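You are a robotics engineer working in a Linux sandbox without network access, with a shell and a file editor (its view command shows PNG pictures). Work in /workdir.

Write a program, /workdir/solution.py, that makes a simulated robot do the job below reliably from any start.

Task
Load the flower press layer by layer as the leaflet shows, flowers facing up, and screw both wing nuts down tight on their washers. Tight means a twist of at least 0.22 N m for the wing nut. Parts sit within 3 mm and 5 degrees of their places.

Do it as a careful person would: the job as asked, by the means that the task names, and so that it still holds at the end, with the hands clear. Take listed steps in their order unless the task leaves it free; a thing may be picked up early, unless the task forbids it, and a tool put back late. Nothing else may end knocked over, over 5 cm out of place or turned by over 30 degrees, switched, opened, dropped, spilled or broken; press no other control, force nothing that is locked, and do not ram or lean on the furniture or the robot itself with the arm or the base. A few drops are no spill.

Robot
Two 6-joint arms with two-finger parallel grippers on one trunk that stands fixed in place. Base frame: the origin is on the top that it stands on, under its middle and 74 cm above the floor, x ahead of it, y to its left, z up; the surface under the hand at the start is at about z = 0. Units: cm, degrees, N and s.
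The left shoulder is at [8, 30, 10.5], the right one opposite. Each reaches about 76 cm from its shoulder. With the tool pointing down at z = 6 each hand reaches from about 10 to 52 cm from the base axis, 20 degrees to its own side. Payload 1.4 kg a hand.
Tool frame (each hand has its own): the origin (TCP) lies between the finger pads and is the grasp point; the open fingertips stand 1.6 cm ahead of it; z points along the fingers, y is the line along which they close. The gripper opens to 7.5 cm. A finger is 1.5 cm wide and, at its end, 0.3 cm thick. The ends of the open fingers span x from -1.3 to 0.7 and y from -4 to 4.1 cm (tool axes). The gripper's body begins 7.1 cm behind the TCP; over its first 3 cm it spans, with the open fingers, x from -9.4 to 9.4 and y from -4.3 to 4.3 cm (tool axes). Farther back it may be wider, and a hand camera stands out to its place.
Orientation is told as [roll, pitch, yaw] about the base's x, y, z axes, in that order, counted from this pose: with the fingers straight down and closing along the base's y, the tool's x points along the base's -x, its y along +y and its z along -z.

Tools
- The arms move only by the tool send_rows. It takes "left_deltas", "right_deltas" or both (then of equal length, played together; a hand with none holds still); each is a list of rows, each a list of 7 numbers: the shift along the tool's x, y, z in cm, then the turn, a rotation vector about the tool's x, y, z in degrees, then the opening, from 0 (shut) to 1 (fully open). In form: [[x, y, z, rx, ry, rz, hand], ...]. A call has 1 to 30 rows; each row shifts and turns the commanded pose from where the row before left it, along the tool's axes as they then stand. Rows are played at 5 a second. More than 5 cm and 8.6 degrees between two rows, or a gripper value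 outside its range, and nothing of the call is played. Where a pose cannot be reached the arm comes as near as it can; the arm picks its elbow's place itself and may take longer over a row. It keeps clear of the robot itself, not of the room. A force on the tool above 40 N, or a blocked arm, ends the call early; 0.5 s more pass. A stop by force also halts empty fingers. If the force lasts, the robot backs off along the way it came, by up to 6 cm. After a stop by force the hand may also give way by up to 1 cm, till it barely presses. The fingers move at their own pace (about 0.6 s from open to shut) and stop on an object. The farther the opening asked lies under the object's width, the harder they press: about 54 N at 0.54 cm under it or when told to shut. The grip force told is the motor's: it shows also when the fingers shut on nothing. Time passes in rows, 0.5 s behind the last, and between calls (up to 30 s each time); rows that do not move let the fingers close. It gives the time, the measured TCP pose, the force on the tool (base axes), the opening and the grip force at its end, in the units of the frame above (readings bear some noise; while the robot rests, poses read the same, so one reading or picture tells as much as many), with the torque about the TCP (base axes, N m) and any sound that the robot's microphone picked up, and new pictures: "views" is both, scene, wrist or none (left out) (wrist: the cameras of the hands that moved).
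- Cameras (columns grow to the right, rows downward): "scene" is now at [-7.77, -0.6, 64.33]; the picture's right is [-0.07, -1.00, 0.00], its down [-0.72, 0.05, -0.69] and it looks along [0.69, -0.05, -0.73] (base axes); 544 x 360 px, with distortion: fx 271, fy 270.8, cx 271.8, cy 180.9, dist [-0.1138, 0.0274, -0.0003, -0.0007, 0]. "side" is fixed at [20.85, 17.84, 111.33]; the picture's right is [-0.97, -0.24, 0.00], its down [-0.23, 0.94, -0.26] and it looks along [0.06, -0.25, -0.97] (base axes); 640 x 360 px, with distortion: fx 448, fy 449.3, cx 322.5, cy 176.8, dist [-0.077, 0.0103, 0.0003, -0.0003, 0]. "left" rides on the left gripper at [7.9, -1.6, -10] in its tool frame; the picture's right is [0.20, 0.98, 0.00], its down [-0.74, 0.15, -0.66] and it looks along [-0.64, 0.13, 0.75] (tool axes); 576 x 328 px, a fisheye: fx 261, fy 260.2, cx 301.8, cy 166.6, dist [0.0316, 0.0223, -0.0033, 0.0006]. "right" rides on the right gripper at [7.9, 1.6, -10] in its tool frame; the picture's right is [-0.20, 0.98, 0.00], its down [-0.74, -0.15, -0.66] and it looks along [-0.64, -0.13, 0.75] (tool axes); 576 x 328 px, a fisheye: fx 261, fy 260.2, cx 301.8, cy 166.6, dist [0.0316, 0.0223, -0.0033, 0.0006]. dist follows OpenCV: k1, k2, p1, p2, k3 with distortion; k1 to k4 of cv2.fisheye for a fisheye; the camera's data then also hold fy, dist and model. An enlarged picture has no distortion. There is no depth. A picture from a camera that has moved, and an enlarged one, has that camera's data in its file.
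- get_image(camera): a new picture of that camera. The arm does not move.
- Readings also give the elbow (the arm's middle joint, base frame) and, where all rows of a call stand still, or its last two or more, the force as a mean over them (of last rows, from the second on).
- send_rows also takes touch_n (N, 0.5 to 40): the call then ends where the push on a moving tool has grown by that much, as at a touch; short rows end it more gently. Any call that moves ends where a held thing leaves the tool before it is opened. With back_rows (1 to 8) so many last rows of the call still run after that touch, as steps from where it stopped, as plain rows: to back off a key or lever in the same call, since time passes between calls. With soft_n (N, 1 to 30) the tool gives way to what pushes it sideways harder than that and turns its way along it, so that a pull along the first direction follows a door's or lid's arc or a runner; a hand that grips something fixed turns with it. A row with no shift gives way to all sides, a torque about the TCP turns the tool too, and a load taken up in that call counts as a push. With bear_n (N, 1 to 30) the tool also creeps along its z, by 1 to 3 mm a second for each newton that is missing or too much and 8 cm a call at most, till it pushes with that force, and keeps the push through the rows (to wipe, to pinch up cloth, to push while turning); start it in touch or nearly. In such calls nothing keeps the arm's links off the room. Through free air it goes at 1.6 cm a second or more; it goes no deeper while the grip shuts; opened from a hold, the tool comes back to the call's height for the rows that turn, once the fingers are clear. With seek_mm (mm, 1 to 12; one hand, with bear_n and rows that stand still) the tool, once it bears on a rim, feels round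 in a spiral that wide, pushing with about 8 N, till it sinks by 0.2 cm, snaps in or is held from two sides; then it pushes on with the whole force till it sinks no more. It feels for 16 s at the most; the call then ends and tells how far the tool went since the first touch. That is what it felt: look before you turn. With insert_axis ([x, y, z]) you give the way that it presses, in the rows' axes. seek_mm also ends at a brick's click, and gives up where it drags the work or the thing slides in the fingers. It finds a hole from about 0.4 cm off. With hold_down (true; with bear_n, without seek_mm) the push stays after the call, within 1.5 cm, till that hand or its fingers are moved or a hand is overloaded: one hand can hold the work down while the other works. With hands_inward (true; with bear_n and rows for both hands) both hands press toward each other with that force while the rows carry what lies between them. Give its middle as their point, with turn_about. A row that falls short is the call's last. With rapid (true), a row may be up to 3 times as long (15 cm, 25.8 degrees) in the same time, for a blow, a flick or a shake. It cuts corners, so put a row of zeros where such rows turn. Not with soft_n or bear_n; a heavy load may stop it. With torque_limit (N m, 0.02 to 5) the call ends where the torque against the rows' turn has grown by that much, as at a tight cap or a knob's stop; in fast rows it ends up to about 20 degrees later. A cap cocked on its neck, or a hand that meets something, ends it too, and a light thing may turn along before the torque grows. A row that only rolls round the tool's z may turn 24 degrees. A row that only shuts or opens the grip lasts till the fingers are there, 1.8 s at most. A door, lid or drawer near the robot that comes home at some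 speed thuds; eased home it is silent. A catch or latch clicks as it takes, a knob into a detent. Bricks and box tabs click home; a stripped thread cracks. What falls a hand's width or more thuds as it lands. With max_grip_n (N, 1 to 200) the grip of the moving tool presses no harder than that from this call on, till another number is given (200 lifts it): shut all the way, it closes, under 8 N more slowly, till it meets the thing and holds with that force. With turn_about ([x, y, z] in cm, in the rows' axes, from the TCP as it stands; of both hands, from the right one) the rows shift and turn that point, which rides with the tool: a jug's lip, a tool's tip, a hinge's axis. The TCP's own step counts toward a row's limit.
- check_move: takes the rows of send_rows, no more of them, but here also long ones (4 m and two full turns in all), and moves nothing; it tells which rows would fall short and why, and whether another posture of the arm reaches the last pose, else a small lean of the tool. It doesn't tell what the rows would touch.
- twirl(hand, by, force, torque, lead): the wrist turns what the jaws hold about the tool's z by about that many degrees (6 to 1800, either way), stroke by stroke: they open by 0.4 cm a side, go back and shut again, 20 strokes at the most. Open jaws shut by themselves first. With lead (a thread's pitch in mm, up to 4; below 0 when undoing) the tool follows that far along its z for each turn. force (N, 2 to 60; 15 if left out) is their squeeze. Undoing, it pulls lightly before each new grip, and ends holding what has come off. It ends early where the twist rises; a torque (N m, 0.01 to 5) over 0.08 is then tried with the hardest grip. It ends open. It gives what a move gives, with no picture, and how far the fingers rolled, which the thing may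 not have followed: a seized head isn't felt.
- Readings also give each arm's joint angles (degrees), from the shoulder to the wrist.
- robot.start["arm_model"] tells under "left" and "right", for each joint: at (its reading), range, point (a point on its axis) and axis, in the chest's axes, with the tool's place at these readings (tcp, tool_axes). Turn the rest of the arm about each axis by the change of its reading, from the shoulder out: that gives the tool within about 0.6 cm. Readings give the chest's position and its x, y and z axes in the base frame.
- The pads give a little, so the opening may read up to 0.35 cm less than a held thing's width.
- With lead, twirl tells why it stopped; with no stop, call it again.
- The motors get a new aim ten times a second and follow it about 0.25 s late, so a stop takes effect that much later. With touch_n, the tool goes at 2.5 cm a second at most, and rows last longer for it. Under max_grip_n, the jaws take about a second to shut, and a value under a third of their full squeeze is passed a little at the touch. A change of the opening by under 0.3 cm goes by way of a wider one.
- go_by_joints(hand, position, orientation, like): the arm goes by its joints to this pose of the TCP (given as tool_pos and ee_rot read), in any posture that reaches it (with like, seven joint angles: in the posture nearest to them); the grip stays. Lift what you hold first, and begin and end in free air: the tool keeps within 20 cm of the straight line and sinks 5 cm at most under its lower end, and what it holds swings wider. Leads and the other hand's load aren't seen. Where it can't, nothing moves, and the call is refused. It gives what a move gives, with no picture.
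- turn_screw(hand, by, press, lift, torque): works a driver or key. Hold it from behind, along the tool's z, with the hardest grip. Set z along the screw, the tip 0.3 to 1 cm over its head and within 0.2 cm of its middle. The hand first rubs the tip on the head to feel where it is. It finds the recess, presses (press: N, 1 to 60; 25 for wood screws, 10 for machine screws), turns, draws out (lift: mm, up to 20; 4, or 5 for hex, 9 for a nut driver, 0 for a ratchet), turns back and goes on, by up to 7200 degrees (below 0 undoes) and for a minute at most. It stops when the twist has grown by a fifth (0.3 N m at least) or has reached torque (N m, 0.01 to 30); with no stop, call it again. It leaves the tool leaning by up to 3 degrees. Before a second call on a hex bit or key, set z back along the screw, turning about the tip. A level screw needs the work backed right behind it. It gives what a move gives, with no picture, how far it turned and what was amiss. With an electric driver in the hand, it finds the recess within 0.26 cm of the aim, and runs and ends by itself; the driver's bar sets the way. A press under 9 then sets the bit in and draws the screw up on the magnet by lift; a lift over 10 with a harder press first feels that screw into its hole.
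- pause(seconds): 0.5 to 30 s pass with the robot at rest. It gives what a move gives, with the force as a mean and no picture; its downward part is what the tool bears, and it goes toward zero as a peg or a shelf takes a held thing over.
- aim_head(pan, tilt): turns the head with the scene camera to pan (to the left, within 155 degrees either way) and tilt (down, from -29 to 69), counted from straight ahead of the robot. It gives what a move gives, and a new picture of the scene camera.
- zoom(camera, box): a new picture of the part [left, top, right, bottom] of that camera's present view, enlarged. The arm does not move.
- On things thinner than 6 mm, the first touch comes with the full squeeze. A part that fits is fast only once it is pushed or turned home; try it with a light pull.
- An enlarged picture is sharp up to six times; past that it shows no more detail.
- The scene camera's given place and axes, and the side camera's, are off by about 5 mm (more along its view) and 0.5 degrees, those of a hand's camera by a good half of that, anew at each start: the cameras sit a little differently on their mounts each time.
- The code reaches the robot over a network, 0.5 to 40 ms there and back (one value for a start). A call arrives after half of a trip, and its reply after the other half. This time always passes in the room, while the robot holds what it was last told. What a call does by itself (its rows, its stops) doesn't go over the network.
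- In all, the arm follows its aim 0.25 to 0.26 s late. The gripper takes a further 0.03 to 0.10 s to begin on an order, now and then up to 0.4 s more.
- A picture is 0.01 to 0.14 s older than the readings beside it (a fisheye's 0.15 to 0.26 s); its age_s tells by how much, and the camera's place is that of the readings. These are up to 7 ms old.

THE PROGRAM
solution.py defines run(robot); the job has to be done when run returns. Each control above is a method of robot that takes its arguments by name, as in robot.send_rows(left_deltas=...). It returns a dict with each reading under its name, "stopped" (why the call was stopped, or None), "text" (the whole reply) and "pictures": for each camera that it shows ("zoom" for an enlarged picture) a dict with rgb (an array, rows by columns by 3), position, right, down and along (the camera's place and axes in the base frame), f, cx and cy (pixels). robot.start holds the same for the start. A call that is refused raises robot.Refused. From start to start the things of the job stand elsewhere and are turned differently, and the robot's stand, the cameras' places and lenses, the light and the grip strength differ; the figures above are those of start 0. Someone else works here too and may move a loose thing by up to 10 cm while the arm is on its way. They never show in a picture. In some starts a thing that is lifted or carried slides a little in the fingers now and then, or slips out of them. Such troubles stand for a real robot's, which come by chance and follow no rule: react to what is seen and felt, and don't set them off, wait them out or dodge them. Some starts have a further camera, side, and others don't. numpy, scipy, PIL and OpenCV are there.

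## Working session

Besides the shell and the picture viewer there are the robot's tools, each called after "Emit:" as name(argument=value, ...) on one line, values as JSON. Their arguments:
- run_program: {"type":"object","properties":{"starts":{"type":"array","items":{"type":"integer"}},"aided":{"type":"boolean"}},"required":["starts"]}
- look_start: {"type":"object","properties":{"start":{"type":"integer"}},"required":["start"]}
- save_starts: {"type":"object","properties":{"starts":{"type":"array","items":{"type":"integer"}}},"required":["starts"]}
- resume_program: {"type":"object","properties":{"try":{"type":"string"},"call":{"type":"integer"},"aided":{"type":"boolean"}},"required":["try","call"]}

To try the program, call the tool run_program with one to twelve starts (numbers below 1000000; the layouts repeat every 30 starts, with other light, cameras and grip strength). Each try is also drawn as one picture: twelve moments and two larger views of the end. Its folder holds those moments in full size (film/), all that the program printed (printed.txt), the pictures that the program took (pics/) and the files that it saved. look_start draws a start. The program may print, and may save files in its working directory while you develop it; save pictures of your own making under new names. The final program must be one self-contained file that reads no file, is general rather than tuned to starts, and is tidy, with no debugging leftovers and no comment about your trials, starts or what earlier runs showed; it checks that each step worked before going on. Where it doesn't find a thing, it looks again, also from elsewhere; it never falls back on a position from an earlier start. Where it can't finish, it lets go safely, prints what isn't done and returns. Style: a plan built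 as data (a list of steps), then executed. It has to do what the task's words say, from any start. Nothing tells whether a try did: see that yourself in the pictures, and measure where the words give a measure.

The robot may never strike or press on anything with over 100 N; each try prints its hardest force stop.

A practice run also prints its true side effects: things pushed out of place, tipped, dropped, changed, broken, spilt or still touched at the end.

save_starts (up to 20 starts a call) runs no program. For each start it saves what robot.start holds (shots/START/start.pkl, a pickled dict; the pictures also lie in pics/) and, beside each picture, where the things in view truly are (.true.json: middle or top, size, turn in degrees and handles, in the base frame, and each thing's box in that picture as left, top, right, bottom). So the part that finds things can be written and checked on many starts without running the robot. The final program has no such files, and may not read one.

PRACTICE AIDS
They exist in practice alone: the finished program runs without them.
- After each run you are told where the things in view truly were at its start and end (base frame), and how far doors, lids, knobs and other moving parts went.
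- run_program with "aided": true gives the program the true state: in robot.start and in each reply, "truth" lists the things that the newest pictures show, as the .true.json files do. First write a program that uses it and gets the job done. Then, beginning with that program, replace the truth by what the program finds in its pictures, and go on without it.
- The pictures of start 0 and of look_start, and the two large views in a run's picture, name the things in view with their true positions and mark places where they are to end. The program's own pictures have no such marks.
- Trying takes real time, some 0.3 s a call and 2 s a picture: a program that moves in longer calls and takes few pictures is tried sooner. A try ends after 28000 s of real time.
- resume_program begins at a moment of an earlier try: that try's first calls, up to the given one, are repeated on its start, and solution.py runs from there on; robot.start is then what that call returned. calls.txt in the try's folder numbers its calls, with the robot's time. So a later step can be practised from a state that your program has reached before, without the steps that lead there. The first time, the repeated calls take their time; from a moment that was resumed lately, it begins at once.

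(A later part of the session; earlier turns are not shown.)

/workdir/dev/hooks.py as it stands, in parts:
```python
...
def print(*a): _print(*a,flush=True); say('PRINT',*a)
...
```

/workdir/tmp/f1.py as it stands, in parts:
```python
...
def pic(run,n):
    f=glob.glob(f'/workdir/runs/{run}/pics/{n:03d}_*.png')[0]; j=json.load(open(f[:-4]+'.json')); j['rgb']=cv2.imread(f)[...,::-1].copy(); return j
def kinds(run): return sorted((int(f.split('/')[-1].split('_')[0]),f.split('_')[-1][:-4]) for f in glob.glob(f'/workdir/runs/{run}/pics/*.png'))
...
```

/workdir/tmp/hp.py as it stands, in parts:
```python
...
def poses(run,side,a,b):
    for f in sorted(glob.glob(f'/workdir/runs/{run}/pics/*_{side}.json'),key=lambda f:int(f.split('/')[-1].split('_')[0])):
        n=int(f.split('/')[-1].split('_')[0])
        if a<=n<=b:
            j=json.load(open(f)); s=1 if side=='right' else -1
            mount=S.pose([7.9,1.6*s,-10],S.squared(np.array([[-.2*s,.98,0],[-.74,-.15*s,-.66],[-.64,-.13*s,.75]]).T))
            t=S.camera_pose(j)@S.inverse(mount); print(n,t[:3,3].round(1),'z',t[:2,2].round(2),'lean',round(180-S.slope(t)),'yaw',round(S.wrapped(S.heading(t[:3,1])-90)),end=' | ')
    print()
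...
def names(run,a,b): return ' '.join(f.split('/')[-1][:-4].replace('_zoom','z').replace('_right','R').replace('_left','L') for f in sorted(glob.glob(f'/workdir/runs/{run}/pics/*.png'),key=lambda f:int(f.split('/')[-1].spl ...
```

```bash
cd /workdir; ls runs/046_start3062/film | tr '\n' ' '; python3 - <<'EOF'
import cv2,glob,numpy as np
ims=[]
for d in sorted(glob.glob('/workdir/runs/046_*')):
    ns=sorted((int(f.split('/')[-1].split('_')[0]),f) for f in glob.glob(d+'/pics/*.png'))
    im=cv2.imread(d+'/film.png'); h,w=im.shape[:2]
    ims.append(im); 
print(ims[0].shape)
EOF
```

```text
00_0s.png 01_44s.png 02_82s.png 03_138s.png 04_223s.png 05_349s.png 06_491s.png 07_680s.png 08_843s.png 09_1045s.png 10_1230s.png 11_1510s.png (1000, 1280, 3)
```

View /workdir/runs/046_start3085/film.png

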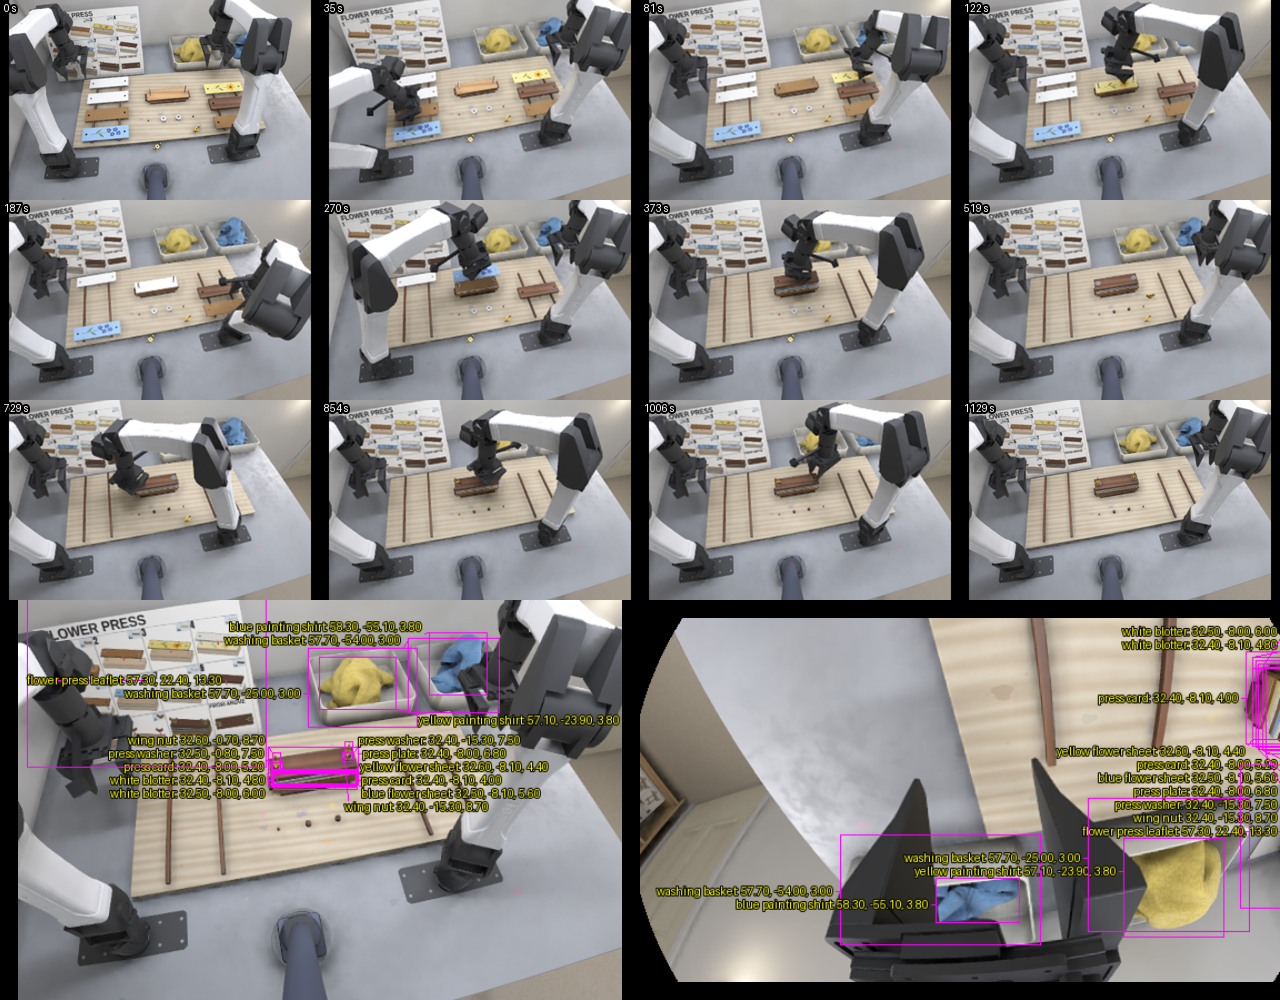

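```bash
cd /workdir/tmp; python3 -c "
from hp import *
for r in ('046_start3066','046_start3075'):
    print(names(r,400,700)); poses(r,'right',400,700); poses(r,'left',400,700)"
```

```text
413L 414z 415z 434L 435z 436z 439z 443R 444z 447R 448z 453R 454z 455z 462R 463z 464z 470R 471z 472z 478R 479z 480z 482R 483z 484z 487R 488z 489z 496R 497z 498z 504R 505z 506z 512R 513z 514z 516R 517z 518z 522R 523z 524z 530R 531z 532z 538R 539z 540z 546R 547z 548z 551R 552z 553z 556R 557z 558z 564R 565z 566z 572R 573z 574z 580R 581z 582z 585R 586z 587z 590R 591z 592z 598R 599z 600z 606R 607z 608z 610R 611z 612z 621z 622z 623z 624z 628R 629z 632R 633z 638R 639z 640z 646R 647z 648z 655R 656z 657z 663R 664z 665z 667R 668z 669z 672R 673z 674z 679R 680z 681z 683R 684z 685z 692R 693z 694z
443 [ 25.8 -17.    7.6] z [-0.05 -0.04] lean 4 yaw 44 | 447 [ 25.8 -17.1   5.1] z [-0.06 -0.04] lean 4 yaw 45 | 453 [ 38.  -10.6  12.1] z [-0.04 -0.04] lean 3 yaw 125 | 462 [ 38.2 -10.7  11.2] z [-0.04 -0.04] lean 3 yaw 125 | 470 [ 38.1 -10.7  11. ] z [-0.05 -0.05] lean 4 yaw 125 | 478 [ 38.2 -10.7  11.2] z [-0.04 -0.04] lean 4 yaw 125 | 482 [ 38.3 -10.6  10.5] z [-0.03 -0.03] lean 3 yaw 125 | 487 [ 38.1 -10.8  12.2] z [-0.04 -0.05] lean 4 yaw 125 | 496 [ 38.1 -10.7  11.3] z [-0.04 -0.04] lean 3 yaw 125 | 504 [ 38.2 -10.6  11.3] z [-0.04 -0.04] lean 3 yaw 125 | 512 [ 38.1 -10.6  11.3] z [-0.04 -0.04] lean 3 yaw 125 | 516 [ 38.2 -10.6  10.5] z [-0.03 -0.03] lean 3 yaw 125 | 522 [ 38.2 -10.6  12.2] z [-0.04 -0.05] lean 4 yaw 125 | 530 [ 38.2 -10.6  11.2] z [-0.04 -0.05] lean 4 yaw 125 | 538 [ 38.  -10.6  11.1] z [-0.04 -0.05] lean 4 yaw 126 | 546 [ 38.1 -10.8  11.1] z [-0.04 -0.04] lean 3 yaw 125 | 551 [ 38.1 -10.6  10.5] z [-0.04 -0.04] lean 3 yaw 125 | 556 [ 38.  -10.7  12.3] z [-0.04 -0.05] lean 4 yaw 125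 | 564 [ 38.1 -10.7  11.4] z [-0.04 -0.04] lean 3 yaw 125 | 572 [ 38.1 -10.7  11.2] z [-0.04 -0.04] lean 3 yaw 125 | 580 [ 38.1 -10.7  11.2] z [-0.04 -0.04] lean 3 yaw 125 | 585 [ 38.2 -10.7  10.5] z [-0.04 -0.04] lean 3 yaw 125 | 590 [ 38.1 -10.7  12.5] z [-0.04 -0.04] lean 3 yaw 125 | 598 [ 38.1 -10.8  11.2] z [-0.04 -0.05] lean 4 yaw 125 | 606 [ 38.  -10.9  11.2] z [-0.05 -0.05] lean 4 yaw 125 | 610 [ 38.1 -10.7  10.6] z [-0.03 -0.04] lean 3 yaw 126 | 628 [ 25.9 -17.2   7.7] z [-0.05 -0.05] lean 4 yaw 45 | 632 [ 25.9 -17.1   5.1] z [-0.06 -0.04] lean 4 yaw 45 | 638 [ 38.  -10.7  12.1] z [-0.05 -0.05] lean 4 yaw 125 | 646 [ 38.1 -10.7  11.2] z [-0.04 -0.03] lean 3 yaw 125 | 655 [ 38.2 -10.7  11.1] z [-0.04 -0.04] lean 3 yaw 125 | 663 [ 38.1 -10.6  11.2] z [-0.03 -0.04] lean 3 yaw 125 | 667 [ 38.2 -10.6  10.5] z [-0.03 -0.03] lean 2 yaw 126 | 672 [ 38.  -10.7  12.2] z [-0.04 -0.03] lean 3 yaw 125 | 679 [ 38.  -10.8  11. ] z [-0.04 -0.04] lean 3 yaw 125 | 683 [ 38.  -10.8  10.3] z [-0.04 -0.04] lean 3 yaw 126 | 692 [ 38.1 -10.7  10.5] z [-0.05 -0.04] lean 4 yaw 126 | 
413 [37.8  4.6 10.1] z [0.   0.04] lean 2 yaw 52 | 434 [37.8  4.3 12.3] z [ 0.03 -0.  ] lean 2 yaw 27 | 
400z 404L 405z 406z 426L 427z 428z 448L 449z 451z 453L 454z 455z 473L 474z 475z 478z 483L 484z 487L 488z 495L 496z 497z 503L 504z 505z 508L 509z 510z 512L 513z 514z 517L 518z 519z 525L 526z 527z 530L 531z 532z 535L 536z 537z 539L 540z 541z 544L 545z 546z 550L 551z 552z 558L 559z 560z 567L 568z 569z 571L 572z 573z 576L 577z 578z 582L 583z 584z 586L 587z 588z 593L 594z 595z 597L 598z 599z 602L 603z 604z 617L 618z 619z 625L 626z 627z 629L 630z 631z 633L 634z 635z 644z 645z 646z 647z 652L 653z 656L 657z 663L 664z 665z 670L 671z 672z 675L 676z 677z 682L 683z 684z 686L 687z 688z 694L 695z 696z

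404 [37.3 14.5 10.6] z [-0.02 -0.03] lean 2 yaw 65 | 426 [37.3 14.4 10.2] z [-0.03 -0.04] lean 3 yaw 66 | 448 [37.2 14.2 10.2] z [-0.03 -0.03] lean 2 yaw 66 | 453 [37.3 14.5 10.2] z [-0.02 -0.03] lean 2 yaw 67 | 473 [37.  14.1 12.6] z [-0.03 -0.04] lean 3 yaw 42 | 483 [13.1  2.1  5.1] z [-0.05  0.01] lean 3 yaw -55 | 487 [13.2  3.   3.3] z [-0.04 -0.  ] lean 2 yaw -55 | 495 [37.3  0.  12.3] z [-0.01 -0.05] lean 3 yaw 53 | 503 [37.5 -0.  11.1] z [-0.02 -0.03] lean 2 yaw 49 | 508 [37.5  0.1 11.1] z [-0.02 -0.03] lean 2 yaw 50 | 512 [37.3 -0.  10.6] z [-0.02 -0.02] lean 2 yaw 47 | 517 [37.5 -0.  11.8] z [-0.01 -0.04] lean 2 yaw 52 | 525 [37.4 -0.1 11.1] z [-0.01 -0.02] lean 2 yaw 49 | 530 [37.6  0.  11. ] z [-0.02 -0.03] lean 2 yaw 50 | 535 [37.6  0.  11.1] z [-0.01 -0.03] lean 2 yaw 49 | 539 [37.7 -0.2 10.7] z [-0.02 -0.03] lean 2 yaw 47 | 544 [37.4 -0.2 12.4] z [ 0.   -0.05] lean 3 yaw 52 | 550 [37.5  0.2 11. ] z [-0.01 -0.02] lean 1 yaw 49 | 558 [37.2  0.2 10.8] z [-0.03 -0.02] lean 2 yaw 49 | 567 [37.7 -0.  10.9] z [-0.03 -0.03] lean 2 yaw 49 | 571 [37.6 -0.3 10.7] z [-0.02 -0.03] lean 2 yaw 47 | 576 [37.4  0.1 12.5] z [ 0.01 -0.05] lean 3 yaw 52 | 582 [37.3  0.1 11.1] z [-0.01 -0.02] lean 1 yaw 49 | 586 [37.5  0.1 11. ] z [-0.03 -0.03] lean 2 yaw 49 | 593 [37.4  0.  11. ] z [-0.02 -0.03] lean 2 yaw 49 | 597 [37.3  0.2 10.6] z [-0.03 -0.02] lean 2 yaw 47 | 602 [37.6 -0.1 12. ] z [-0.   -0.04] lean 2 yaw 52 | 617 [37.5  0.1 10.9] z [-0.02 -0.02] lean 2 yaw 49 | 625 [37.5  0.1 10.9] z [-0.02 -0.02] lean 2 yaw 49 | 629 [37.6 -0.1 11.1] z [-0.02 -0.03] lean 2 yaw 49 | 633 [37.4 -0.2 10.6] z [-0.02 -0.03] lean 2 yaw 47 | 652 [13.1  3.   5.4] z [-0.04  0.  ] lean 2 yaw -55 | 656 [13.2  2.8  3.1] z [-0.04  0.  ] lean 2 yaw -55 | 663 [37.8  0.1 12.5] z [ 0.01 -0.04] lean 3 yaw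 53 | 670 [37.7  0.1 11.1] z [-0.01 -0.02] lean 1 yaw 51 | 675 [37.7  0.3 11.2] z [-0.   -0.02] lean 1 yaw 51 | 682 [37.6  0.2 11. ] z [-0.01 -0.02] lean 1 yaw 51 | 686 [37.7  0.3 10.5] z [-0.02 -0.01] lean 1 yaw 49 | 694 [37.2  0.1 10.3] z [0.03 0.06] lean 4 yaw 48 | 
```

```bash
cd /workdir/tmp; cat > f10.py <<'EOF'
import glob,cv2,numpy as np
def crop(run,n):
    f=glob.glob(f'/workdir/runs/{run}/pics/{n:03d}_*.png')[0]; im=cv2.imread(f); h,w=im.shape[:2]
    i=cv2.resize(im[h//2-110:h//2+70,w//2-100:w//2+100],(250,225)); cv2.putText(i,str(n),(4,18),0,.6,(0,0,255),2); return i
rows=[[crop('046_start3066',n) for n in ns] for ns in ((479,483,513,517,547,552),(581,586,607,611,680,684))]+[[crop('046_start3075',n) for n in ns] for ns in ((509,513,536,540,568,572),(594,598,630,634,683,687))]
cv2.imwrite('s.png',np.vstack([np.hstack(r) for r in rows]))
EOF
python3 f10.py
```

```text
(no output)
```

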